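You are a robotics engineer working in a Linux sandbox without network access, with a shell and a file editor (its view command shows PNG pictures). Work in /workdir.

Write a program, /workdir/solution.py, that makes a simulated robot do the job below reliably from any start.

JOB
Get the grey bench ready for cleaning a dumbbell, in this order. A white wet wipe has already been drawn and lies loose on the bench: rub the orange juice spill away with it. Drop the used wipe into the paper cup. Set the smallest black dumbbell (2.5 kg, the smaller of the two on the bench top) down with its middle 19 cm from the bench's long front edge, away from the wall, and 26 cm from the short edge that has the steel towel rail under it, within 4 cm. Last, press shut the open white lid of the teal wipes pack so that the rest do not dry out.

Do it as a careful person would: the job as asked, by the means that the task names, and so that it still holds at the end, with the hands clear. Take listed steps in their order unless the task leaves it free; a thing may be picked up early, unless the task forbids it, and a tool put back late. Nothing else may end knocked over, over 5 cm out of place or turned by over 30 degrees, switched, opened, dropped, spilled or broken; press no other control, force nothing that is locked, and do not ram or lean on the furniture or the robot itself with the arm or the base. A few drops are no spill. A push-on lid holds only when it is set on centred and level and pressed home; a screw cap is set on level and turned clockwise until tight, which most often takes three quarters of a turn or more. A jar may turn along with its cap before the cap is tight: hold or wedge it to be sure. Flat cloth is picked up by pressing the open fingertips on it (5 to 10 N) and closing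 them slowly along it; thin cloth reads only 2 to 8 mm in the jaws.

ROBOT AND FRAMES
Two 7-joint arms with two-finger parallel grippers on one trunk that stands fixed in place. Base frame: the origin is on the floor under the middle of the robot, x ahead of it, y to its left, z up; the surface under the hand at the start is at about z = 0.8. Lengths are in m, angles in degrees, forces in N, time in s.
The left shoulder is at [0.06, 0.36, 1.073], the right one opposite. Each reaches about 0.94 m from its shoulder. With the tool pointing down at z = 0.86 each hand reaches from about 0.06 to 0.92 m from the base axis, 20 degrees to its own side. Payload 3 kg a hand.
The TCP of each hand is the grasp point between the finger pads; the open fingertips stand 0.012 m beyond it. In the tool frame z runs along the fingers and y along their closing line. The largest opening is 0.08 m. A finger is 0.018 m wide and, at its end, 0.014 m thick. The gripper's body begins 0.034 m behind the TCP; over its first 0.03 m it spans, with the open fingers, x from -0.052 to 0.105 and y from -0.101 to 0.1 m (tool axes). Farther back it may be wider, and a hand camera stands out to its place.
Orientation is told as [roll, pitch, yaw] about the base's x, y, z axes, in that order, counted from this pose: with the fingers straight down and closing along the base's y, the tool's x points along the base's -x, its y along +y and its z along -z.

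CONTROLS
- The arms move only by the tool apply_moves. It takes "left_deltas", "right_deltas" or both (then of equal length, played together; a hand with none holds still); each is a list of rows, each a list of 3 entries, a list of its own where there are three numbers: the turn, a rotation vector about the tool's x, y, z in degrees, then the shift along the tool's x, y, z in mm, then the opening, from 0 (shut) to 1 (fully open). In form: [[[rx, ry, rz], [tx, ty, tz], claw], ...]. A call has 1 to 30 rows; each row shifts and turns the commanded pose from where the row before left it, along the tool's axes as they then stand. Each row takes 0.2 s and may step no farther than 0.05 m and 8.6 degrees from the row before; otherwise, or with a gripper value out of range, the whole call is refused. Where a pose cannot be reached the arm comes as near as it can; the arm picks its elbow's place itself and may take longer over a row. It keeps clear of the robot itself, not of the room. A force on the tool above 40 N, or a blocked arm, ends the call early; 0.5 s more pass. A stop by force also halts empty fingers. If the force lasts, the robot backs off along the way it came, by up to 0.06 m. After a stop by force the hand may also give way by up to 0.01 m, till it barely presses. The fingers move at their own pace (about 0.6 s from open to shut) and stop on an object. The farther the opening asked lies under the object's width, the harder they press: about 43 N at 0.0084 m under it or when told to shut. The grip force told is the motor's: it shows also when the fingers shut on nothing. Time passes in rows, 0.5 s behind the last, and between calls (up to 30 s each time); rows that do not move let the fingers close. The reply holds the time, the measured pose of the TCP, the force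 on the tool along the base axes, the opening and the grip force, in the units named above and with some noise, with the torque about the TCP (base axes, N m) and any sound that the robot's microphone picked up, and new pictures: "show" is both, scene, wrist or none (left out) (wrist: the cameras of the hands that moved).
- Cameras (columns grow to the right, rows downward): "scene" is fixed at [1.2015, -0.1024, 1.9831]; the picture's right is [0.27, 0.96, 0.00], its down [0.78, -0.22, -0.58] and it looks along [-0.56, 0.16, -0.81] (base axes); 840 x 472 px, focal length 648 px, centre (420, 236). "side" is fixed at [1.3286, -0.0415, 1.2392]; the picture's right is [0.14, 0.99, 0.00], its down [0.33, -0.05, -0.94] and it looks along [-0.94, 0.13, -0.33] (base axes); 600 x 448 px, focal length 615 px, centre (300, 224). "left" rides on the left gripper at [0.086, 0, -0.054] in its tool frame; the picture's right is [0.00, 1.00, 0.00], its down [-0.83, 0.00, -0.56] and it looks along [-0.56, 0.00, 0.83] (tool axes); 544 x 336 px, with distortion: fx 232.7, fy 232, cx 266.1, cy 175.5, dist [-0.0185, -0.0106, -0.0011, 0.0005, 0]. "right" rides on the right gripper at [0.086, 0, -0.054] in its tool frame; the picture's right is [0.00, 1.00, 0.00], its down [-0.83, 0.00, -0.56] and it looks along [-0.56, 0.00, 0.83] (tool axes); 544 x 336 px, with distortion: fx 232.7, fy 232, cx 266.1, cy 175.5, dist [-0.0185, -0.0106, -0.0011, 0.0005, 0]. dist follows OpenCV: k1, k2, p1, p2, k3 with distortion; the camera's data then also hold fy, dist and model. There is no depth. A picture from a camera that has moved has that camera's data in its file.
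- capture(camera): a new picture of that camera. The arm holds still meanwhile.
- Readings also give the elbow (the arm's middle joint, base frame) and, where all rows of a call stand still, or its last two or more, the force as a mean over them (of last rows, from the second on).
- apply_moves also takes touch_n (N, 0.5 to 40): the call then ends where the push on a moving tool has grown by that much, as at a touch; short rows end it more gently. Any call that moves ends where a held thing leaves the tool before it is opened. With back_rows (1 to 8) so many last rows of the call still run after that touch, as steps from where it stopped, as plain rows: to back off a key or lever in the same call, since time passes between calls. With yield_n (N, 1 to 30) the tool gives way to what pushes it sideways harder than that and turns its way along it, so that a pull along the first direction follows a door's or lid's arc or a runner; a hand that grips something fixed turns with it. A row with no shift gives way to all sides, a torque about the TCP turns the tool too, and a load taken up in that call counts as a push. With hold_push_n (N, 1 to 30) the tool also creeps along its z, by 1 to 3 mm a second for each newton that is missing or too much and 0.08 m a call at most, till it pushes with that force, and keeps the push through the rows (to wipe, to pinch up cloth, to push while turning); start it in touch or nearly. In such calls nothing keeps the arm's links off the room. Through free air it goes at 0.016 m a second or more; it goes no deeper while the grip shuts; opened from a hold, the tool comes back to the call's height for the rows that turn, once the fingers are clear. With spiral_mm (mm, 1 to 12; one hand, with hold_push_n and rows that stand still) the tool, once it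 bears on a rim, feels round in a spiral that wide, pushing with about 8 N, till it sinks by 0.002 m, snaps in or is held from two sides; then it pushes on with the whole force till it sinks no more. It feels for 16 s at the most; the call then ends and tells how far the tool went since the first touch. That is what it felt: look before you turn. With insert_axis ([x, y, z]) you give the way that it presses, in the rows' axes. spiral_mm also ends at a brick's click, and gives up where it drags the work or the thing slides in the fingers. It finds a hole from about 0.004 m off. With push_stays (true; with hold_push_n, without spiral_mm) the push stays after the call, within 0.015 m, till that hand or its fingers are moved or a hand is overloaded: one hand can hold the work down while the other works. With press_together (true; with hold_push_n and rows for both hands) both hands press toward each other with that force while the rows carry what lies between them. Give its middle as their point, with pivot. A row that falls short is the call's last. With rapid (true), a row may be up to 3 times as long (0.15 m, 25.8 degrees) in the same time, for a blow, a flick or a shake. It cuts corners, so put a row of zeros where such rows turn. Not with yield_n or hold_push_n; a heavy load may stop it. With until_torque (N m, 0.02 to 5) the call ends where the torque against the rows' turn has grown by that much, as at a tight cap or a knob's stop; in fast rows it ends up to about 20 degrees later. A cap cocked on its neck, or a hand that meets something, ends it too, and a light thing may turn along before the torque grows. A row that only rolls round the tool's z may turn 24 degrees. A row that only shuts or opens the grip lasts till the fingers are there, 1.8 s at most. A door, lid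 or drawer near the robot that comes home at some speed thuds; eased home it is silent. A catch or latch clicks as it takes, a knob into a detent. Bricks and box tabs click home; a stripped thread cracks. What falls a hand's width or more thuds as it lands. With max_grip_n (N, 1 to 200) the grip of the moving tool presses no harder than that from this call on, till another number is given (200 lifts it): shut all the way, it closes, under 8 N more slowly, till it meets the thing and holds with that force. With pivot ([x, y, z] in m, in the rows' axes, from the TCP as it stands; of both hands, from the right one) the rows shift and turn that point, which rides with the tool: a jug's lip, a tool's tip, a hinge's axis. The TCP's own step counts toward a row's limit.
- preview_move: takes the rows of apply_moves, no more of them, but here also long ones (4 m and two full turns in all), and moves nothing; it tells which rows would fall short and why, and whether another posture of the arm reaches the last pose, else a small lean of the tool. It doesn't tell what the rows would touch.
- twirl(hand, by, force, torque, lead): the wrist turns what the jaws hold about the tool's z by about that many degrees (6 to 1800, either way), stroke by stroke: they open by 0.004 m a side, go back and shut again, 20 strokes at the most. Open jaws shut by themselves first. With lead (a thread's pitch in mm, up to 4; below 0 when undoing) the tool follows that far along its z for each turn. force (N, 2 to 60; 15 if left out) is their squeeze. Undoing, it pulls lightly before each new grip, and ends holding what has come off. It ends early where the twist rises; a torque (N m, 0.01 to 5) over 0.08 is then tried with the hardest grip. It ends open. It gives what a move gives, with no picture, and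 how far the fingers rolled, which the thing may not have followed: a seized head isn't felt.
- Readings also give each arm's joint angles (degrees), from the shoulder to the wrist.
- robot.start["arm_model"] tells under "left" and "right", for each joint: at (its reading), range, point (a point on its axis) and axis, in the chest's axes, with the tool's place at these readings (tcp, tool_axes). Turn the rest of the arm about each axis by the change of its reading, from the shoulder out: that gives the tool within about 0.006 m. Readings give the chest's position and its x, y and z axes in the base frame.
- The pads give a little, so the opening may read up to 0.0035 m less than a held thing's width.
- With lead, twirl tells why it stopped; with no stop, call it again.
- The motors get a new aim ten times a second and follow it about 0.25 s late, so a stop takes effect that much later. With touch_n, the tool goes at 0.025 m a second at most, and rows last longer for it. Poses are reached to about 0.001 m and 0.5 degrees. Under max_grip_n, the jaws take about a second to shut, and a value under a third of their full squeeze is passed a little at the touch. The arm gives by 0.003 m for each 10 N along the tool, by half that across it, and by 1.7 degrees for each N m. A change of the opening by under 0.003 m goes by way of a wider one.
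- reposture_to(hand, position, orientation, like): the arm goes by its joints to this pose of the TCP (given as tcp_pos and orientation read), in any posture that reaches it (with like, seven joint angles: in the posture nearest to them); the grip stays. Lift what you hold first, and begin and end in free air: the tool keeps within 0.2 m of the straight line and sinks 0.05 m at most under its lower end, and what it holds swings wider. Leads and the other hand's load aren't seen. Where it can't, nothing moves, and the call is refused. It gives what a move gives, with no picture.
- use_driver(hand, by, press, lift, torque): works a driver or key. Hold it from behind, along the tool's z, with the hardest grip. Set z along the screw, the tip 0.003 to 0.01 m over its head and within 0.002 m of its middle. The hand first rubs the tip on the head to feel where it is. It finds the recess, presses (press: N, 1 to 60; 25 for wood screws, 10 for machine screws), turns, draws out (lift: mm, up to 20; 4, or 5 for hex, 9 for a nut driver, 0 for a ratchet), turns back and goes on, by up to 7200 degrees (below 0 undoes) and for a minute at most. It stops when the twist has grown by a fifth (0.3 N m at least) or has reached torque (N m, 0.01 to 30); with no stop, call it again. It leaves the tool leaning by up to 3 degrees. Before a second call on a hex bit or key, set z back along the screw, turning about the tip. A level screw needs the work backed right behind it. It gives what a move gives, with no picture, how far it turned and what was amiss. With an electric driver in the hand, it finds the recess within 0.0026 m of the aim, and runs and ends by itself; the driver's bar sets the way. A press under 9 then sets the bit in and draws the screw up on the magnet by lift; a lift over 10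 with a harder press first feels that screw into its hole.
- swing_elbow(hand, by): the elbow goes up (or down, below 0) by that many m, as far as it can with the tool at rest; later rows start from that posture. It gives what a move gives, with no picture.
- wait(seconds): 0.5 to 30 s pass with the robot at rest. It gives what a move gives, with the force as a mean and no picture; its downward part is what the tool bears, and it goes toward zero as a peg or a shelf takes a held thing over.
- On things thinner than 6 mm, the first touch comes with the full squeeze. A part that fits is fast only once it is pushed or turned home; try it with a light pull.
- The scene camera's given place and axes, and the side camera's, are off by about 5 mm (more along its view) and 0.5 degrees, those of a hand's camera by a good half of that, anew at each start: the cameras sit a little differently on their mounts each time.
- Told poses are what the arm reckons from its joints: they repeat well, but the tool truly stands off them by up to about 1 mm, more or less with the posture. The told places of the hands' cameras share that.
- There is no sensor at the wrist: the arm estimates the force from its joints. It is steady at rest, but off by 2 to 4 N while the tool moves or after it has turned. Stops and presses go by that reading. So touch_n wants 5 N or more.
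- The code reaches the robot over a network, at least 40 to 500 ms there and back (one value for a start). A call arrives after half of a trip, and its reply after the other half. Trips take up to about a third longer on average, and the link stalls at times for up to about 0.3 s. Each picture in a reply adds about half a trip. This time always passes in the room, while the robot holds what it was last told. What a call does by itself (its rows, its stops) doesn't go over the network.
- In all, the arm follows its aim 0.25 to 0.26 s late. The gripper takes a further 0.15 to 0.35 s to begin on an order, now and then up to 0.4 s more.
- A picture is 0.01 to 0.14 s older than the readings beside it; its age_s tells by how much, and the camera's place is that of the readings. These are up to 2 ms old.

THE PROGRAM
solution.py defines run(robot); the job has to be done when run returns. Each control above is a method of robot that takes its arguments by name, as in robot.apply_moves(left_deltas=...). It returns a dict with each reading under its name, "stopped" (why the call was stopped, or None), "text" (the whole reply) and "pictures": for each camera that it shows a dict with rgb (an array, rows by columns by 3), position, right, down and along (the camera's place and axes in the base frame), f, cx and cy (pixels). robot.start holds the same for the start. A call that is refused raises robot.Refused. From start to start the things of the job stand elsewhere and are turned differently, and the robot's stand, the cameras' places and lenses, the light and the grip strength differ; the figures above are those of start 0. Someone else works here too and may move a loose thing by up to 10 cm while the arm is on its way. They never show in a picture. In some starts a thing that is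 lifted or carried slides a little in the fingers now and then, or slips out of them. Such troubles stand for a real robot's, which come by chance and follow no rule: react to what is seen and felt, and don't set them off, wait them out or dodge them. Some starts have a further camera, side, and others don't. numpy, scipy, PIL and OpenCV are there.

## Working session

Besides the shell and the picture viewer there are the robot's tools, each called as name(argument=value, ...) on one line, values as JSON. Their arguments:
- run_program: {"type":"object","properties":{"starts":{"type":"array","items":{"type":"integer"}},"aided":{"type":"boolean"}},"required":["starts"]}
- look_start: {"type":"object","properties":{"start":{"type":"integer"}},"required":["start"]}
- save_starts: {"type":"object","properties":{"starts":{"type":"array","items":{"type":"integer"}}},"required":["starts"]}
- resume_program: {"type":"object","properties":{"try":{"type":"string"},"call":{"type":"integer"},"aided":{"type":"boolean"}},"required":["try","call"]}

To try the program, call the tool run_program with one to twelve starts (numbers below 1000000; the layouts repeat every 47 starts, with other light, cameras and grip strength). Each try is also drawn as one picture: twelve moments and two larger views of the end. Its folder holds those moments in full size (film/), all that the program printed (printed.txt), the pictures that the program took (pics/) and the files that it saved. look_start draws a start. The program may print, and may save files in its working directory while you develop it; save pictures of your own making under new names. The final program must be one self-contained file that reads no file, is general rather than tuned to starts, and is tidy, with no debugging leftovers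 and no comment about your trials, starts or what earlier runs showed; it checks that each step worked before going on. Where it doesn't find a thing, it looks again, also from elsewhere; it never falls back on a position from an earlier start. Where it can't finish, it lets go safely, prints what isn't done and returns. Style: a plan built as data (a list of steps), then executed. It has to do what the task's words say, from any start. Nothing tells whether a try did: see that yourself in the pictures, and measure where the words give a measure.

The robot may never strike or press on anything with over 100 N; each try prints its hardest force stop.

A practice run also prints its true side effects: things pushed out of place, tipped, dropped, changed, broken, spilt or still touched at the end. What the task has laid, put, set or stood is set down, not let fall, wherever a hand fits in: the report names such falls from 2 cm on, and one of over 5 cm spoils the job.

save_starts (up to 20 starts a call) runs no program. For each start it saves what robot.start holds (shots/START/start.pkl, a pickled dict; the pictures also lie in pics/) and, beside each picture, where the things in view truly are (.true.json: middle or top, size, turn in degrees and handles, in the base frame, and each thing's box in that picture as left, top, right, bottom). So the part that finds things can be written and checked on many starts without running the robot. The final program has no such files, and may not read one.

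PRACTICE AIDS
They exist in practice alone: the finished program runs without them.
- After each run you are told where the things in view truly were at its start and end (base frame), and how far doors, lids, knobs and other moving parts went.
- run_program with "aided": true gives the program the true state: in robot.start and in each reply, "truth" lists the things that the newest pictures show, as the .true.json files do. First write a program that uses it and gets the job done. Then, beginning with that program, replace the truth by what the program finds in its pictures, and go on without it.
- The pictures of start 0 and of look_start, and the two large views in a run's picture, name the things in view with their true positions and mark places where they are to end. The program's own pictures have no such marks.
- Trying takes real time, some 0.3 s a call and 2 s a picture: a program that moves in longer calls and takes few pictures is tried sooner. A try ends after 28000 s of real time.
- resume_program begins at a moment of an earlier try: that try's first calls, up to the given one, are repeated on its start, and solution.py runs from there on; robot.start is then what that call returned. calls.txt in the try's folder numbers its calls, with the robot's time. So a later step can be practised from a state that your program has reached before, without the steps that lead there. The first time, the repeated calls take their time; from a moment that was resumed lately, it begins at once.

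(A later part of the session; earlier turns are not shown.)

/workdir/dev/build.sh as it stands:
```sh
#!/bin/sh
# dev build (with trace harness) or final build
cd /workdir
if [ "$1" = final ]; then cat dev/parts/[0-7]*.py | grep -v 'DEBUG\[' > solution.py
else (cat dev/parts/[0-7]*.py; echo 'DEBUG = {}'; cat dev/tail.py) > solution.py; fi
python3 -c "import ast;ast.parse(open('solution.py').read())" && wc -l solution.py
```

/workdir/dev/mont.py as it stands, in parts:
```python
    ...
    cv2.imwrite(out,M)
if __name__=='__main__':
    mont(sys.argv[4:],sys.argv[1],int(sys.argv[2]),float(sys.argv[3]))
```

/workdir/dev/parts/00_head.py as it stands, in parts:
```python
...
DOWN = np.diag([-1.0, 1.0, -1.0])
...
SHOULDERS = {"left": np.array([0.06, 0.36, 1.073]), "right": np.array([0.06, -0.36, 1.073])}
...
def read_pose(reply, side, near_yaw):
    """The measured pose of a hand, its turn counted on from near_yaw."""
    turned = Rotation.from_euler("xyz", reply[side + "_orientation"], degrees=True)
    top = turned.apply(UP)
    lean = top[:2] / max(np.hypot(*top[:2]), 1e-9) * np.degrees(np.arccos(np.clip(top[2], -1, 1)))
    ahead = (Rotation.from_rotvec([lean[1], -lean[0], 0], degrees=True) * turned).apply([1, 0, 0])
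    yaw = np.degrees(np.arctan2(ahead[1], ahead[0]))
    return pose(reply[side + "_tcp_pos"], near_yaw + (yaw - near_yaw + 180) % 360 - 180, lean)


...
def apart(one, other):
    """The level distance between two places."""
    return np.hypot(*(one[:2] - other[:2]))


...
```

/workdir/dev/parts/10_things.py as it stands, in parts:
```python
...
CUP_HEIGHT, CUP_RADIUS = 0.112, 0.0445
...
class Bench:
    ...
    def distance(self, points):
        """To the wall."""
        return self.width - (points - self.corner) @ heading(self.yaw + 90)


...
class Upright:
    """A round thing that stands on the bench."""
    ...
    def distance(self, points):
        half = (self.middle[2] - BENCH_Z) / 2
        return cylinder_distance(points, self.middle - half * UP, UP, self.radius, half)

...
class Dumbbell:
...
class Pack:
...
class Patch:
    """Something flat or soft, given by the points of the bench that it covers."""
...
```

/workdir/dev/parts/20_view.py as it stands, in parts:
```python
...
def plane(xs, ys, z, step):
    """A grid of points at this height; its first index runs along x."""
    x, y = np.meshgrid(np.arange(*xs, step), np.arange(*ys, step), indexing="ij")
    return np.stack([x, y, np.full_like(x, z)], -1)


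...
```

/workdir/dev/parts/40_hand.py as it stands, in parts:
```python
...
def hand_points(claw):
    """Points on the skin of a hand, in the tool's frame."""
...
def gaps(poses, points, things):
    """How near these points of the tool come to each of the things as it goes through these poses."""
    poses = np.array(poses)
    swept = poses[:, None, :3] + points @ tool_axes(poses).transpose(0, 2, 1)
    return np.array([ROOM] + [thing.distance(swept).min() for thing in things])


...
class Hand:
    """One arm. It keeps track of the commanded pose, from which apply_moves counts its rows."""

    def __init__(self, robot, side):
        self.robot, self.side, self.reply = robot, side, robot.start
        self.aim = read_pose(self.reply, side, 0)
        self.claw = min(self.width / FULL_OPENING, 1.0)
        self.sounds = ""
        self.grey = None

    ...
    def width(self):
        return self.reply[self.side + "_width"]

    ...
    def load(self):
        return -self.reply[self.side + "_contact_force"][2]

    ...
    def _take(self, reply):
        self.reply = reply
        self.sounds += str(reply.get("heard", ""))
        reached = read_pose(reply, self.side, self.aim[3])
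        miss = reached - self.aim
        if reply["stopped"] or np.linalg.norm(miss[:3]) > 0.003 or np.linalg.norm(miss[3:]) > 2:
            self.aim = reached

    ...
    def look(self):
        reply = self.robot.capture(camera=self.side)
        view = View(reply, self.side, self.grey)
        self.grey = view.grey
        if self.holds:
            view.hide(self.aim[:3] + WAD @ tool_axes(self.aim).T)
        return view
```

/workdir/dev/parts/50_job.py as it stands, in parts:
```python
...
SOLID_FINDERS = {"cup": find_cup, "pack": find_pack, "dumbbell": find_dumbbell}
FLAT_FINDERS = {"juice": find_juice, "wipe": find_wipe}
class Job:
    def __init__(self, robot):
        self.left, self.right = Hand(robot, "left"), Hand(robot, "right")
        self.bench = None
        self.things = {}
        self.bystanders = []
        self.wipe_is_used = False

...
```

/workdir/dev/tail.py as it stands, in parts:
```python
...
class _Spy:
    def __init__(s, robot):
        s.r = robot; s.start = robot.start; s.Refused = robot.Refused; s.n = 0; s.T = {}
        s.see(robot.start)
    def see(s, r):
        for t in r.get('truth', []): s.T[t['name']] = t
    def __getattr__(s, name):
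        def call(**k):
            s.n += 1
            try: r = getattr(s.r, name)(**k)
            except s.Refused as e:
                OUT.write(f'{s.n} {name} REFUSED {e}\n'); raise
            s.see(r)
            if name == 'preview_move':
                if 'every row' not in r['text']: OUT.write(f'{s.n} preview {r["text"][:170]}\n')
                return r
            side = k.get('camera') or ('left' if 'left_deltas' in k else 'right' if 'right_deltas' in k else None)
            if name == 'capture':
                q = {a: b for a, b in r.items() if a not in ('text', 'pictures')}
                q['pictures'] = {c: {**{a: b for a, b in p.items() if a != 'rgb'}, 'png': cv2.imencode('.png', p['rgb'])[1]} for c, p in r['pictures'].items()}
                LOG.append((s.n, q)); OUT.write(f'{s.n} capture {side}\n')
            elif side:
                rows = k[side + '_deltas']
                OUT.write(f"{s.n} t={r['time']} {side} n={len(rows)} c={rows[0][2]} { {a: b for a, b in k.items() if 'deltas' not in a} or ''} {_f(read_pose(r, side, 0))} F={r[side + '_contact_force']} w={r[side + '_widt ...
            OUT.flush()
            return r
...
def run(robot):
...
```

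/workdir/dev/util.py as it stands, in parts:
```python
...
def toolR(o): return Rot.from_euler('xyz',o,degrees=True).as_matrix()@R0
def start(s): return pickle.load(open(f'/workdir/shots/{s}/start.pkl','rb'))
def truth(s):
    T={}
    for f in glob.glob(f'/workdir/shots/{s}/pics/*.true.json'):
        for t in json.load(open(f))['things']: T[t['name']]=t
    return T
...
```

run_program(starts=[0,18,9], aided=true)

```text
start 0: the program crashed; ended at 3 s after 3 calls; force stops 0; side effects: none; picture: runs/008_start0/film.png
truly, at the start (base frame, m): drawn wet wipe middle [0.705, 0.044, 0.812], its own corners [[0.672, 0.033, 0.811], [0.715, 0.006, 0.804], [0.737, 0.092, 0.8], [0.653, 0.071, 0.8]], 25% lying open; paper cup middle [0.828, 0.201, 0.856], turned 13.0 degrees; short two and a half kilo dumbbell middle [0.39, -0.027, 0.854], turned -159.0 degrees; cleaning bench top top [1.02, 0.19, 0.8], turned -90.0 degrees; rack wipes pack lid middle [0.401, 0.27, 0.88], turned to 120.1 degrees (shut 0.0, open 150.0); measuring jug middle [0.44, 0.495, 0.872], turned 0.0 degrees; wet wipe middle [0.402, 0.21, 0.834], its own corners [[0.322, 0.228, 0.833], [0.322, 0.192, 0.834], [0.482, 0.192, 0.834], [0.482, 0.228, 0.833]], 40% lying open; wipes pack middle [0.401, 0.21, 0.823], turned -90.0 degrees; sports drink bottle middle [0.72, 0.5, 0.917], turned 0.0 degrees; spray bottle trigger middle [0.88, 0.433, 1.025], turned to -0.0 degrees (shut 0.0, open 20.0)
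truly, at the end (base frame, m): drawn wet wipe middle [0.705, 0.044, 0.812], its own corners [[0.672, 0.033, 0.811], [0.715, 0.006, 0.804], [0.737, 0.092, 0.8], [0.653, 0.071, 0.8]], 25% lying open; paper cup middle [0.828, 0.201, 0.856], turned 13.0 degrees; short two and a half kilo dumbbell middle [0.39, -0.027, 0.854], turned -159.0 degrees; rack wipes pack lid middle [0.401, 0.27, 0.88], turned to 120.1 degrees (shut 0.0, open 150.0); measuring jug middle [0.44, 0.495, 0.872], turned 0.0 degrees; wet wipe middle [0.402, 0.21, 0.834], its own corners [[0.322, 0.228, 0.833], [0.322, 0.192, 0.834], [0.482, 0.192, 0.834], [0.482, 0.228, 0.833]], 40% lying open; wipes pack middle [0.401, 0.21, 0.823], turned -90.0 degrees
truly, parts that move: rack wipes pack lid turns from 0 (shut) to 150 (open) degrees: 120.1 at the start, 120.1 to 120.1 on the way, 120.1 at the end; spray bottle trigger turns from 0 (shut) to 20 (open) degrees: -0 at the start, -0 to -0 on the way, -0 at the end
Traceback (most recent call last):
  File "solution.py", line 1228, in run
    try: _run(_Spy(robot))
         ~~~~^^^^^^^^^^^^^
  File "solution.py", line 1163, in run
    if not carry_out(job, step, mishaps):
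           ~~~~~~~~~^^^^^^^^^^^^^^^^^^^^
  File "solution.py", line 1153, in carry_out
    step.action(job)
    ~~~~~~~~~~~^^^^^
  File "solution.py", line 906, in look_over_bench
    job.survey("juice", "wipe")
    ~~~~~~~~~~^^^^^^^^^^^^^^^^^
  File "solution.py", line 854, in survey
    views.append(hand.look())
                 ~~~~~~~~~^^
  File "solution.py", line 775, in look
    view = View(reply, self.side, self.grey)
  File "solution.py", line 271, in __init__
    self._hide_arm(reply, side, fingers_only=side == camera)
    ~~~~~~~~~~~~~~^^^^^^^^^^^^^^^^^^^^^^^^^^^^^^^^^^^^^^^^^^
  File "solution.py", line 292, in _hide_arm
    hand = read_pose(reply, side, 0)
  File "solution.py", line 57, in read_pose
    turned = Rotation.from_euler("xyz", reply[side + "_orientation"], degrees=True)
                                        ~~~~~^^^^^^^^^^^^^^^^^^^^^^^
KeyError: 'left_orientation'

start 18: the program crashed; ended at 3 s after 3 calls; force stops 0; side effects: none; picture: runs/008_start18/film.png
truly, at the start (base frame, m): drawn wet wipe middle [0.705, 0.094, 0.812], its own corners [[0.672, 0.083, 0.811], [0.715, 0.056, 0.804], [0.737, 0.142, 0.8], [0.653, 0.121, 0.8]], 25% lying open; paper cup middle [0.505, 0.421, 0.856], turned 8.0 degrees; short two and a half kilo dumbbell middle [0.391, 0.032, 0.854], turned -175.0 degrees; cleaning bench top top [1.02, 0.24, 0.8], turned -90.0 degrees; rack wipes pack lid middle [0.44, 0.359, 0.88], turned to 120.1 degrees (shut 0.0, open 150.0); wet wipe middle [0.441, 0.299, 0.834], its own corners [[0.361, 0.317, 0.833], [0.361, 0.281, 0.834], [0.521, 0.281, 0.834], [0.521, 0.317, 0.833]], 43% lying open; measuring jug middle [0.44, 0.545, 0.872], turned 0.0 degrees; wipes pack middle [0.44, 0.299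, 0.823], turned -90.0 degrees
truly, at the end (base frame, m): drawn wet wipe middle [0.705, 0.094, 0.812], its own corners [[0.672, 0.083, 0.811], [0.715, 0.056, 0.804], [0.737, 0.142, 0.8], [0.653, 0.121, 0.8]], 25% lying open; paper cup middle [0.505, 0.421, 0.856], turned 8.0 degrees; short two and a half kilo dumbbell middle [0.391, 0.032, 0.854], turned -175.0 degrees; cleaning bench top top [1.02, 0.24, 0.8], turned -90.0 degrees; rack wipes pack lid middle [0.44, 0.359, 0.88], turned to 120.1 degrees (shut 0.0, open 150.0); wet wipe middle [0.441, 0.299, 0.834], its own corners [[0.361, 0.317, 0.833], [0.361, 0.281, 0.834], [0.521, 0.281, 0.834], [0.521, 0.317, 0.833]], 43% lying open; wipes pack middle [0.44, 0.299, 0.823], turned -90.0 degrees; measuring jug middle [0.44, 0.545, 0.872], turned 0.0 degrees
truly, parts that move: rack wipes pack lid turns from 0 (shut) to 150 (open) degrees: 120.1 at the start, 120.1 to 120.1 on the way, 120.1 at the end
Traceback (most recent call last):
  File "solution.py", line 1228, in run
    try: _run(_Spy(robot))
         ~~~~^^^^^^^^^^^^^
  File "solution.py", line 1163, in run
    if not carry_out(job, step, mishaps):
           ~~~~~~~~~^^^^^^^^^^^^^^^^^^^^
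  File "solution.py", line 1153, in carry_out
    step.action(job)
    ~~~~~~~~~~~^^^^^
  File "solution.py", line 906, in look_over_bench
    job.survey("juice", "wipe")
    ~~~~~~~~~~^^^^^^^^^^^^^^^^^
  File "solution.py", line 854, in survey
    views.append(hand.look())
                 ~~~~~~~~~^^
  File "solution.py", line 775, in look
    view = View(reply, self.side, self.grey)
  File "solution.py", line 271, in __init__
    self._hide_arm(reply, side, fingers_only=side == camera)
    ~~~~~~~~~~~~~~^^^^^^^^^^^^^^^^^^^^^^^^^^^^^^^^^^^^^^^^^^
  File "solution.py", line 292, in _hide_arm
    hand = read_pose(reply, side, 0)
  File "solution.py", line 57, in read_pose
    turned = Rotation.from_euler("xyz", reply[side + "_orientation"], degrees=True)
                                        ~~~~~^^^^^^^^^^^^^^^^^^^^^^^
KeyError: 'left_orientation'

start 9: the program crashed; ended at 3 s after 3 calls; force stops 0; side effects: none; picture: runs/008_start9/film.png
truly, at the start (base frame, m): drawn wet wipe middle [0.705, -0.006, 0.812], its own corners [[0.672, -0.017, 0.811], [0.715, -0.044, 0.804], [0.737, 0.042, 0.8], [0.653, 0.021, 0.8]], 25% lying open; paper cup middle [0.828, 0.107, 0.856], turned -124.0 degrees; short two and a half kilo dumbbell middle [0.419, -0.12, 0.854], turned 142.0 degrees; cleaning bench top top [1.02, 0.14, 0.8], turned -90.0 degrees; rack wipes pack lid middle [0.405, 0.22, 0.88], turned to 120.1 degrees (shut 0.0, open 150.0); measuring jug middle [0.44, 0.445, 0.872], turned 0.0 degrees; sports drink bottle middle [0.72, 0.45, 0.917], turned 0.0 degrees; wet wipe middle [0.406, 0.16, 0.834], its own corners [[0.326, 0.178, 0.833], [0.326, 0.142, 0.834], [0.486, 0.142, 0.834], [0.486, 0.178, 0.833]], 40% lying open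; wipes pack middle [0.405, 0.16, 0.823], turned -90.0 degrees; spray bottle trigger middle [0.88, 0.383, 1.025], turned to -0.0 degrees (shut 0.0, open 20.0); surface spray bottle middle [0.88, 0.42, 0.935], turned 90.0 degrees
truly, at the end (base frame, m): drawn wet wipe middle [0.705, -0.006, 0.812], its own corners [[0.672, -0.017, 0.811], [0.715, -0.044, 0.804], [0.737, 0.042, 0.8], [0.653, 0.021, 0.8]], 25% lying open; paper cup middle [0.828, 0.107, 0.856], turned -124.0 degrees; short two and a half kilo dumbbell middle [0.419, -0.12, 0.854], turned 142.0 degrees; cleaning bench top top [1.02, 0.14, 0.8], turned -90.0 degrees; rack wipes pack lid middle [0.405, 0.22, 0.88], turned to 120.1 degrees (shut 0.0, open 150.0); measuring jug middle [0.44, 0.445, 0.872], turned 0.0 degrees; wet wipe middle [0.406, 0.16, 0.834], its own corners [[0.326, 0.178, 0.833], [0.326, 0.142, 0.834], [0.486, 0.142, 0.834], [0.486, 0.178, 0.833]], 40% lying open; wipes pack middle [0.405, 0.16, 0.823], turned -90.0 degrees; sports drink bottle middle [0.72, 0.45, 0.917], turned 0.0 degrees
truly, parts that move: rack wipes pack lid turns from 0 (shut) to 150 (open) degrees: 120.1 at the start, 120.1 to 120.1 on the way, 120.1 at the end; spray bottle trigger turns from 0 (shut) to 20 (open) degrees: -0 at the start, -0 to -0 on the way, -0 at the end
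Traceback (most recent call last):
  File "solution.py", line 1228, in run
    try: _run(_Spy(robot))
         ~~~~^^^^^^^^^^^^^
  File "solution.py", line 1163, in run
    if not carry_out(job, step, mishaps):
           ~~~~~~~~~^^^^^^^^^^^^^^^^^^^^
  File "solution.py", line 1153, in carry_out
    step.action(job)
    ~~~~~~~~~~~^^^^^
  File "solution.py", line 906, in look_over_bench
    job.survey("juice", "wipe")
    ~~~~~~~~~~^^^^^^^^^^^^^^^^^
  File "solution.py", line 854, in survey
    views.append(hand.look())
                 ~~~~~~~~~^^
  File "solution.py", line 775, in look
    view = View(reply, self.side, self.grey)
  File "solution.py", line 271, in __init__
    self._hide_arm(reply, side, fingers_only=side == camera)
    ~~~~~~~~~~~~~~^^^^^^^^^^^^^^^^^^^^^^^^^^^^^^^^^^^^^^^^^^
  File "solution.py", line 292, in _hide_arm
    hand = read_pose(reply, side, 0)
  File "solution.py", line 57, in read_pose
    turned = Rotation.from_euler("xyz", reply[side + "_orientation"], degrees=True)
                                        ~~~~~^^^^^^^^^^^^^^^^^^^^^^^
KeyError: 'left_orientation'
```

```bash
cd /workdir; python3 - <<'EOF'
p='dev/parts/40_hand.py';s=open(p).read()
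s=s.replace('''    def __init__(self, robot, side):
        self.robot, self.side, self.reply = robot, side, robot.start
        self.aim = read_pose(self.reply, side, 0)
''','''    def __init__(self, robot, side, readings):
        self.robot, self.side = robot, side
        self.readings = readings  # the latest of both arms
        self.aim = read_pose(readings, side, 0)
''')
s=s.replace('self.reply[','self.readings[').replace("        self.reply = reply\n","        self.readings.update(reply)\n")
s=s.replace('''        reply = self.robot.capture(camera=self.side)
        view = View(reply, self.side, self.grey)
''','''        view = View({**self.readings, **self.robot.capture(camera=self.side)}, self.side, self.grey)
''')
open(p,'w').write(s)
p='dev/parts/50_job.py';s=open(p).read()
s=s.replace('''        self.left, self.right = Hand(robot, "left"), Hand(robot, "right")
''','''        readings = dict(robot.start)
        self.left, self.right = Hand(robot, "left", readings), Hand(robot, "right", readings)
''')
open(p,'w').write(s)
p='dev/tail.py';s=open(p).read()
s=s.replace("s.n = 0; s.T = {}","s.n = 0; s.T = {}; s.last = {}").replace('''    def see(s, r):
''','''    def see(s, r):
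        s.last.update(r)
''').replace("q = {a: b for a, b in r.items() if a not in ('text', 'pictures')}","q = {a: b for a, b in s.last.items() if a not in ('text', 'pictures')}")
open(p,'w').write(s)
EOF
cat > dev/fake.py <<'EOF'
"""Offline dry run: kinematic fake robot, finders replaced by truth. usage: fake.py start..."""
import sys,time,glob; sys.path.insert(0,'dev')
import util,numpy as np
src=''.join(open(f).read() for f in sorted(glob.glob('dev/parts/[0-7]*.py')))
DEBUG={}
exec(src)
class Refused(Exception): pass
class Fake:
    Refused=Refused
    def __init__(s,k,shift=None):
        st=util.start(k);T=util.truth(k);s.pics=st['pictures']
        b=T['cleaning bench top']['top'];o=np.array([b[0]-.7,b[1]-.38,.8]);s.bench=Bench(o,0.,.76)
        g=lambda n,d:(np.array(T[n]['centre']),T[n].get('yaw',0)) if n in T else d
        c,y=g('short two and a half kilo dumbbell',(o+[.1,.14,.054],90));s.W={'dumbbell':Dumbbell(c,y+90)}
        c,y=g('paper cup',None);s.W['cup']=Upright(np.r_[c[:2],.912],CUP_RADIUS)
        c,y=g('wipes pack',None);s.W['pack']=Pack(np.r_[c[:2],.85],90.,120)
        G=plane((-.05,.05),(-.055,.055),0,.002).reshape(-1,3)
        s.W['wipe']=Patch(G[(G[:,0]/.044)**2+(G[:,1]/.053)**2<1]+o+[.38,.243,.012])
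        s.W['juice']=Patch(G[(G[:,0]/.026)**2+(G[:,1]/.032)**2<1]+o+[.259,.188,0])
        s.by=[Upright(o+[.4,.69,.27],.05),Upright(o+[.56,.66,.27],.05)];s.jug=Upright(o+[.105,.681,.145],.059)
        if shift: shift(s)
        s.P={h:np.array(st[h+'_tcp_pos']) for h in SHOULDERS};s.R={h:util.toolR(st[h+'_orientation']) for h in SHOULDERS}
        s.w={h:.08 for h in SHOULDERS};s.held={h:None for h in SHOULDERS};s.t=0;s.calls=0;s.shots=0;s.start=s.reply();s.worst={}
    def reply(s,stopped=None,**k):
        r={'stopped':stopped,'time':s.t,'text':'',**k}
        for h in SHOULDERS:
            r[h+'_tcp_pos']=s.P[h].tolist();r[h+'_orientation']=Rotation.from_matrix(s.R[h]@DOWN).as_euler('xyz',degrees=True).tolist()
            r[h+'_width']=s.w[h];r[h+'_contact_force']=[0,0,0];r[h+'_elbow']=(SHOULDERS[h]+[0,0,.3]).tolist()
        return r
    def apply_moves(s,left_deltas=None,right_deltas=None,touch_n=None,hold_push_n=None,**k):
        h='left' if left_deltas else 'right';rows=left_deltas or right_deltas;s.calls+=1;s.t+=.5;extra={}
        if len(rows)>30: raise Refused('rows')
        for rv,tr,claw in rows:
            if np.linalg.norm(rv)>8.6 or np.linalg.norm(tr)>50: raise Refused('long row %s %s'%(rv,tr))
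        for rv,tr,claw in rows:
            s.t+=max(.2,np.linalg.norm(tr)/25 if touch_n else 0)
            s.P[h]=s.P[h]+s.R[h]@np.array(tr)/1000;s.R[h]=s.R[h]@Rotation.from_rotvec(rv,degrees=True).as_matrix()
            if claw==0 and not s.held[h]:
                for n,w in(('wipe',.003),('dumbbell',.034)):
                    if np.linalg.norm(s.W[n].middle-s.P[h])<.02: s.held[h]=n;s.w[h]=w
            if claw>0: s.held[h]=None
            if not s.held[h]: s.w[h]=claw*.08
            if s.held[h]=='dumbbell': s.W['dumbbell']=Dumbbell(s.P[h].copy(),np.degrees(np.arctan2(s.R[h][1,0],s.R[h][0,0])))
            if hold_push_n: s.W['juice']=None
            pts=s.P[h]+hand_points(s.w[h]/.08)@s.R[h].T
            for n,th in [*[(n,s.W[n]) for n in('cup','pack','dumbbell')],('jug',s.jug),('bottle',s.by[0]),('spray',s.by[1]),('wall',s.bench)]:
                d=th.distance(pts).min()
                if apart(s.P[h],getattr(th,'middle',np.zeros(2)))>(.12 if n=='pack' else .02): s.worst[n]=min(s.worst.get(n,1),d)
            floor=.853 if s.held[h]=='dumbbell' else .866 if apart(s.P[h],s.W['pack'].middle)<.04 else .813
            if touch_n and s.P[h][2]<floor:
                s.P[h][2]=floor
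                if floor==.866: s.W['pack'].lid_angle=0;extra={'heard':'click'}
                return s.reply('the force on the tool changed by as much as was asked',**extra)
        return s.reply()
    def wait(s,seconds): s.t+=seconds;return s.reply()
    def capture(s,camera): s.shots+=1;return {'pictures':s.pics}
    def preview_move(s,**k): return {'text':'every row is in reach'}
class View:
    grey=1
    def __init__(s,*a): pass
    def hide(s,p): pass
    def without(s,t): return s
    def shows(s,t): return False
def dry(k,shift=None,verbose=True):
    global find_bench,find_bottles,find_jug,print,cup_holds_wipe
    F=Fake(k,shift);out=[]
    find_bench=lambda v:F.bench;find_bottles=lambda v,b:list(F.by);find_jug=lambda v,b:F.jug;cup_holds_wipe=lambda *a:True
    for D in(SOLID_FINDERS,FLAT_FINDERS):
        for n in D: D[n]=lambda v,b,a,n=n:copy.copy(F.W[n])
    ch=_choose
    def spy(hand,options,points,things,yaw=None):
        way=ch(hand,options,points,things,yaw);nm=sys._getframe(1).f_code.co_qualname.split('.')[0]
        if nm!='Job':
            line='%s[%.0f %.0f %.0f g%.0f]'%(nm[:6],*way[0][3:],1000*gaps(way,points,things).min())
            if line not in out: out.append(line)
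        return way
    Hand.choose=spy
    import builtins
    print=lambda *a:out.append('!'+' '.join(a)) if a[0]!='Done:' else None
    t=time.process_time();run(F);print=builtins.print
    if verbose: print(k,'t=%.0f calls=%d shots=%d cpu=%.0f'%(F.t,F.calls,F.shots,time.process_time()-t),*out,{n:round(d*1000) for n,d in F.worst.items() if d<.02})
    return F,out
_choose=Hand.choose
if __name__=='__main__':
    for k in sys.argv[1:]: dry(int(k))
EOF
python3 dev/fake.py $(seq 0 19)
```

```text
0 t=102 calls=49 shots=17 cpu=2 take_w[0 0 0 g30] plan_s[-20 0 0 g24] drop_w[-20 0 0 g30] place_[111 -3 8 g30] shut_l[80 0 0 g30] {}
1 t=102 calls=49 shots=17 cpu=2 take_w[0 0 0 g30] plan_s[-190 15 -3 g17] drop_w[-190 7 7 g30] place_[7 9 1 g30] shut_l[-100 0 0 g27] {'pack': 16}Traceback (most recent call last):
  File "/workdir/dev/fake.py", line 85, in <module>
    for k in sys.argv[1:]: dry(int(k))
                           ~~~^^^^^^^^
  File "/workdir/dev/fake.py", line 66, in dry
    F=Fake(k,shift);out=[]
  File "/workdir/dev/fake.py", line 16, in __init__
    c,y=g('wipes pack',None);s.W['pack']=Pack(np.r_[c[:2],.85],90.,120)
    ^^^
TypeError: cannot unpack non-iterable NoneType object
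```

```bash
cd /workdir; sed -i "s/c,y=g('wipes pack',None)/c,y=g('wipes pack',(np.array(T['rack wipes pack lid']['centre'])-[0,.06,0] if 'rack wipes pack lid' in T else o+[.1,.4,0],0))/" dev/fake.py; python3 dev/fake.py $(seq 1 19)
```

```text
1 t=102 calls=49 shots=17 cpu=2 take_w[0 0 0 g30] plan_s[-190 15 -3 g17] drop_w[-190 7 7 g30] place_[7 9 1 g30] shut_l[-100 0 0 g27] {'pack': 16}
2 t=95 calls=49 shots=17 cpu=2 take_w[0 0 0 g30] plan_s[-10 28 -5 g27] drop_w[-10 0 0 g30] place_[106 -2 9 g30] shut_l[-90 0 0 g30] {}
3 t=98 calls=51 shots=17 cpu=2 take_w[0 0 0 g30] plan_s[-20 14 -5 g28] drop_w[20 0 0 g30] place_[80 2 9 g30] shut_l[-90 0 0 g30] {}
4 t=99 calls=49 shots=17 cpu=2 take_w[0 0 0 g30] plan_s[-150 0 0 g21] drop_w[-180 0 0 g28] place_[-69 3 -8 g30] shut_l[80 0 0 g30] {}
5 t=100 calls=49 shots=17 cpu=2 take_w[0 0 0 g30] plan_s[-170 15 3 g21] drop_w[-170 -0 -10 g27] place_[98 -1 9 g30] shut_l[70 -0 -12 g28] {}
6 t=97 calls=48 shots=17 cpu=2 take_w[10 0 0 g30] plan_s[-140 0 0 g30] drop_w[-140 0 0 g30] place_[-60 5 -8 g30] shut_l[90 0 0 g24] {}
7 t=97 calls=51 shots=17 cpu=2 take_w[0 0 0 g30] plan_s[0 15 0 g29] drop_w[90 -0 -20 g22] place_[-77 2 -9 g30] shut_l[80 0 0 g30] {}
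8 t=101 calls=49 shots=17 cpu=2 take_w[0 0 0 g30] plan_s[-190 0 0 g30] drop_w[-190 -7 -7 g21] place_[85 1 9 g30] shut_l[80 0 0 g30] {'bottle': 19}
9 t=99 calls=49 shots=17 cpu=2 take_w[0 0 0 g30] plan_s[-180 15 0 g27] drop_w[-180 -7 7 g30] place_[52 6 7 g30] shut_l[70 0 0 g30] {}
10 t=99 calls=50 shots=17 cpu=2 take_w[0 0 0 g30] plan_s[-140 11 10 g21] drop_w[-140 0 0 g30] place_[5 9 1 g30] shut_l[80 0 0 g30] {'dumbbell': 17}
11 t=95 calls=49 shots=17 cpu=2 take_w[0 0 0 g30] plan_s[0 0 0 g24] drop_w[0 0 0 g30] place_[88 0 9 g30] shut_l[80 -0 -12 g27] {}
12 t=97 calls=50 shots=17 cpu=2 take_w[80 0 0 g28] plan_s[-50 18 -21 g24] drop_w[-50 0 0 g30] place_[68 3 8 g30] shut_l[90 0 0 g27] {}
13 t=103 calls=51 shots=17 cpu=2 take_w[0 0 0 g30] plan_s[-190 15 -3 g28] drop_w[-190 0 10 g30] place_[85 1 9 g30] shut_l[-90 0 0 g30] {}
14 t=94 calls=49 shots=17 cpu=2 take_w[-30 0 -0 g30] plan_s[-10 15 -3 g21] drop_w[-10 0 0 g30] place_[101 -2 9 g30] shut_l[70 0 0 g30] {'dumbbell': 20}
15 t=103 calls=51 shots=17 cpu=2 take_w[0 0 0 g30] plan_s[-190 15 -3 g17] drop_w[-190 0 10 g30] place_[92 -0 9 g28] shut_l[-90 0 0 g30] {'dumbbell': 16}
16 t=97 calls=49 shots=17 cpu=2 take_w[0 -10 -0 g28] plan_s[-130 0 0 g30] drop_w[-130 0 0 g30] place_[-60 5 -8 g30] shut_l[80 0 0 g30] {}
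17 t=99 calls=49 shots=17 cpu=2 take_w[0 0 0 g30] plan_s[-150 0 0 g24] drop_w[-150 0 0 g30] place_[-70 3 -8 g30] shut_l[90 0 0 g30] {}
18 t=97 calls=49 shots=17 cpu=2 take_w[0 0 0 g30] plan_s[-20 0 0 g29] drop_w[90 7 7 g22] place_[95 -1 9 g30] shut_l[90 -12 0 g23] {}
19 t=101 calls=50 shots=17 cpu=2 take_w[20 0 0 g30] plan_s[-160 14 5 g30] drop_w[-160 0 0 g30] place_[15 9 2 g30] shut_l[-90 -0 -12 g24] {}
```

```bash
cd /workdir; dev/build.sh
```

```text
1232 solution.py
```

run_program(starts=[1,18,9], aided=true)

```text
start 1: the program ran to its end; ended at 147 s after 98 calls; force stops 0; side effects: none; picture: runs/009_start1/film.png
truly, at the start (base frame, m): drawn wet wipe middle [0.755, -0.006, 0.812], its own corners [[0.722, -0.017, 0.811], [0.765, -0.044, 0.804], [0.787, 0.042, 0.8], [0.703, 0.021, 0.8]], 25% lying open; paper cup middle [0.612, 0.306, 0.856], turned -108.0 degrees; short two and a half kilo dumbbell middle [0.451, -0.105, 0.854], turned 97.0 degrees; cleaning bench top top [1.07, 0.14, 0.8], turned -90.0 degrees; rack wipes pack lid middle [0.49, 0.193, 0.88], turned to 120.1 degrees (shut 0.0, open 150.0); measuring jug middle [0.49, 0.445, 0.872], turned 0.0 degrees; sports drink bottle middle [0.77, 0.45, 0.917], turned 0.0 degrees; spray bottle trigger middle [0.93, 0.383, 1.025], turned to -0.0 degrees (shut 0.0, open 20.0); wet wipe middle [0.491, 0.133, 0.834], its own corners [[0.411, 0.151, 0.833], [0.411, 0.115, 0.834], [0.571, 0.115, 0.834], [0.571, 0.151, 0.833]], 40% lying open; wipes pack middle [0.49, 0.133, 0.823], turned -90.0 degrees
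truly, at the end (base frame, m): drawn wet wipe middle [0.609, 0.304, 0.814], its own corners [[0.639, 0.304, 0.813], [0.594, 0.327, 0.811], [0.594, 0.283, 0.82], [0.636, 0.291, 0.811]], 8% lying open; paper cup middle [0.612, 0.306, 0.856], turned -108.0 degrees; short two and a half kilo dumbbell middle [0.631, -0.049, 0.854], turned 89.0 degrees; cleaning bench top top [1.07, 0.14, 0.8], turned -90.0 degrees; rack wipes pack lid middle [0.49, 0.132, 0.855], turned to -0.0 degrees (shut 0.0, open 150.0); measuring jug middle [0.49, 0.445, 0.872], turned 0.0 degrees; wet wipe middle [0.491, 0.133, 0.834], its own corners [[0.411, 0.151, 0.833], [0.411, 0.115, 0.834], [0.571, 0.115, 0.834], [0.571, 0.151, 0.833]], 40% lying open; wipes pack middle [0.49, 0.133, 0.823], turned -90.0 degrees
truly, parts that move: rack wipes pack lid turns from 0 (shut) to 150 (open) degrees: 120.1 at the start, -0 to 120.1 on the way, -0 at the end; spray bottle trigger turns from 0 (shut) to 20 (open) degrees: -0 at the start, -0 to -0 on the way, -0 at the end
Done: look over the bench
Done: rub the juice away
Done: drop the wipe into the cup
Done: set the small dumbbell in its place
Done: press the lid shut
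Done: take the hands away

start 18: the program ran to its end; ended at 218 s after 151 calls; force stops 1, the hardest at 40 N; side effects: none; picture: runs/009_start18/film.png
truly, at the start (base frame, m): drawn wet wipe middle [0.705, 0.094, 0.812], its own corners [[0.672, 0.083, 0.811], [0.715, 0.056, 0.804], [0.737, 0.142, 0.8], [0.653, 0.121, 0.8]], 25% lying open; paper cup middle [0.505, 0.421, 0.856], turned 8.0 degrees; short two and a half kilo dumbbell middle [0.391, 0.032, 0.854], turned -175.0 degrees; cleaning bench top top [1.02, 0.24, 0.8], turned -90.0 degrees; rack wipes pack lid middle [0.44, 0.359, 0.88], turned to 120.1 degrees (shut 0.0, open 150.0); wet wipe middle [0.441, 0.299, 0.834], its own corners [[0.361, 0.317, 0.833], [0.361, 0.281, 0.834], [0.521, 0.281, 0.834], [0.521, 0.317, 0.833]], 43% lying open; measuring jug middle [0.44, 0.545, 0.872], turned 0.0 degrees; wipes pack middle [0.44, 0.299, 0.823], turned -90.0 degrees
truly, at the end (base frame, m): drawn wet wipe middle [0.504, 0.423, 0.814], its own corners [[0.519, 0.398, 0.812], [0.526, 0.441, 0.812], [0.492, 0.439, 0.843], [0.511, 0.395, 0.808]], 10% lying open; paper cup middle [0.506, 0.422, 0.856], turned 7.0 degrees; short two and a half kilo dumbbell middle [0.582, 0.051, 0.854], turned 51.0 degrees; cleaning bench top top [1.02, 0.24, 0.8], turned -90.0 degrees; rack wipes pack lid middle [0.44, 0.298, 0.855], turned to -0.0 degrees (shut 0.0, open 150.0); wet wipe middle [0.441, 0.299, 0.834], its own corners [[0.361, 0.317, 0.833], [0.361, 0.281, 0.834], [0.521, 0.281, 0.834], [0.521, 0.317, 0.833]], 43% lying open; wipes pack middle [0.44, 0.299, 0.823], turned -90.0 degrees; measuring jug middle [0.44, 0.545, 0.872], turned 0.0 degrees
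truly, parts that move: rack wipes pack lid turns from 0 (shut) to 150 (open) degrees: 120.1 at the start, -0 to 120.1 on the way, -0 at the end; spray bottle trigger turns from 0 (shut) to 20 (open) degrees: -0 at the start, -0 to -0 on the way, -0 at the end; left bench drawer slides from 0 (shut) to 360 (open) mm: 0 at the start, 0 to 0 on the way, 0 at the end; middle bench drawer slides from 0 (shut) to 360 (open) mm: 0 at the start, 0 to 0 on the way, 0 at the end
Done: look over the bench
Done: rub the juice away
Done: drop the wipe into the cup
While trying to set the small dumbbell in its place: the dumbbell is no longer where it was.
While trying to set the small dumbbell in its place: the right arm stopped in row 9 (right hand): the force on the tool passed its limit at 40 N (the readings are from after the stop); the commanded pose is now the measured one.
Done: set the small dumbbell in its place
Done: press the lid shut
Done: take the hands away

start 9: the program ran to its end; ended at 198 s after 139 calls; force stops 1, the hardest at 40 N; side effects: none; picture: runs/009_start9/film.png
truly, at the start (base frame, m): drawn wet wipe middle [0.705, -0.006, 0.812], its own corners [[0.672, -0.017, 0.811], [0.715, -0.044, 0.804], [0.737, 0.042, 0.8], [0.653, 0.021, 0.8]], 25% lying open; paper cup middle [0.828, 0.107, 0.856], turned -124.0 degrees; short two and a half kilo dumbbell middle [0.419, -0.12, 0.854], turned 142.0 degrees; cleaning bench top top [1.02, 0.14, 0.8], turned -90.0 degrees; rack wipes pack lid middle [0.405, 0.22, 0.88], turned to 120.1 degrees (shut 0.0, open 150.0); measuring jug middle [0.44, 0.445, 0.872], turned 0.0 degrees; sports drink bottle middle [0.72, 0.45, 0.917], turned 0.0 degrees; wet wipe middle [0.406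, 0.16, 0.834], its own corners [[0.326, 0.178, 0.833], [0.326, 0.142, 0.834], [0.486, 0.142, 0.834], [0.486, 0.178, 0.833]], 40% lying open; wipes pack middle [0.405, 0.16, 0.823], turned -90.0 degrees; spray bottle trigger middle [0.88, 0.383, 1.025], turned to -0.0 degrees (shut 0.0, open 20.0); surface spray bottle middle [0.88, 0.42, 0.935], turned 90.0 degrees
truly, at the end (base frame, m): drawn wet wipe middle [0.826, 0.102, 0.813], its own corners [[0.85, 0.095, 0.808], [0.809, 0.121, 0.805], [0.806, 0.096, 0.842], [0.847, 0.088, 0.805]], 9% lying open; paper cup middle [0.828, 0.107, 0.856], turned -124.0 degrees; short two and a half kilo dumbbell middle [0.583, -0.053, 0.854], turned -100.0 degrees; cleaning bench top top [1.02, 0.14, 0.8], turned -90.0 degrees; rack wipes pack lid middle [0.405, 0.159, 0.855], turned to -0.0 degrees (shut 0.0, open 150.0); measuring jug middle [0.44, 0.445, 0.872], turned 0.0 degrees; wet wipe middle [0.406, 0.16, 0.834], its own corners [[0.326, 0.178, 0.833], [0.326, 0.142, 0.834], [0.486, 0.142, 0.834], [0.486, 0.178, 0.833]], 40% lying open; wipes pack middle [0.405, 0.16, 0.823], turned -90.0 degrees; sports drink bottle middle [0.72, 0.45, 0.917], turned 0.0 degrees
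truly, parts that move: rack wipes pack lid turns from 0 (shut) to 150 (open) degrees: 120.1 at the start, -0 to 120.1 on the way, -0 at the end; spray bottle trigger turns from 0 (shut) to 20 (open) degrees: -0 at the start, -0 to -0 on the way, -0 at the end; left bench drawer slides from 0 (shut) to 360 (open) mm: 0 at the start, 0 to 0 on the way, 0 at the end
Done: look over the bench
Done: rub the juice away
Done: drop the wipe into the cup
While trying to set the small dumbbell in its place: the right arm stopped in row 4 (right hand): the force on the tool passed its limit at 40 N (the readings are from after the stop); the commanded pose is now the measured one.
Done: set the small dumbbell in its place
Done: press the lid shut
Done: take the hands away
```

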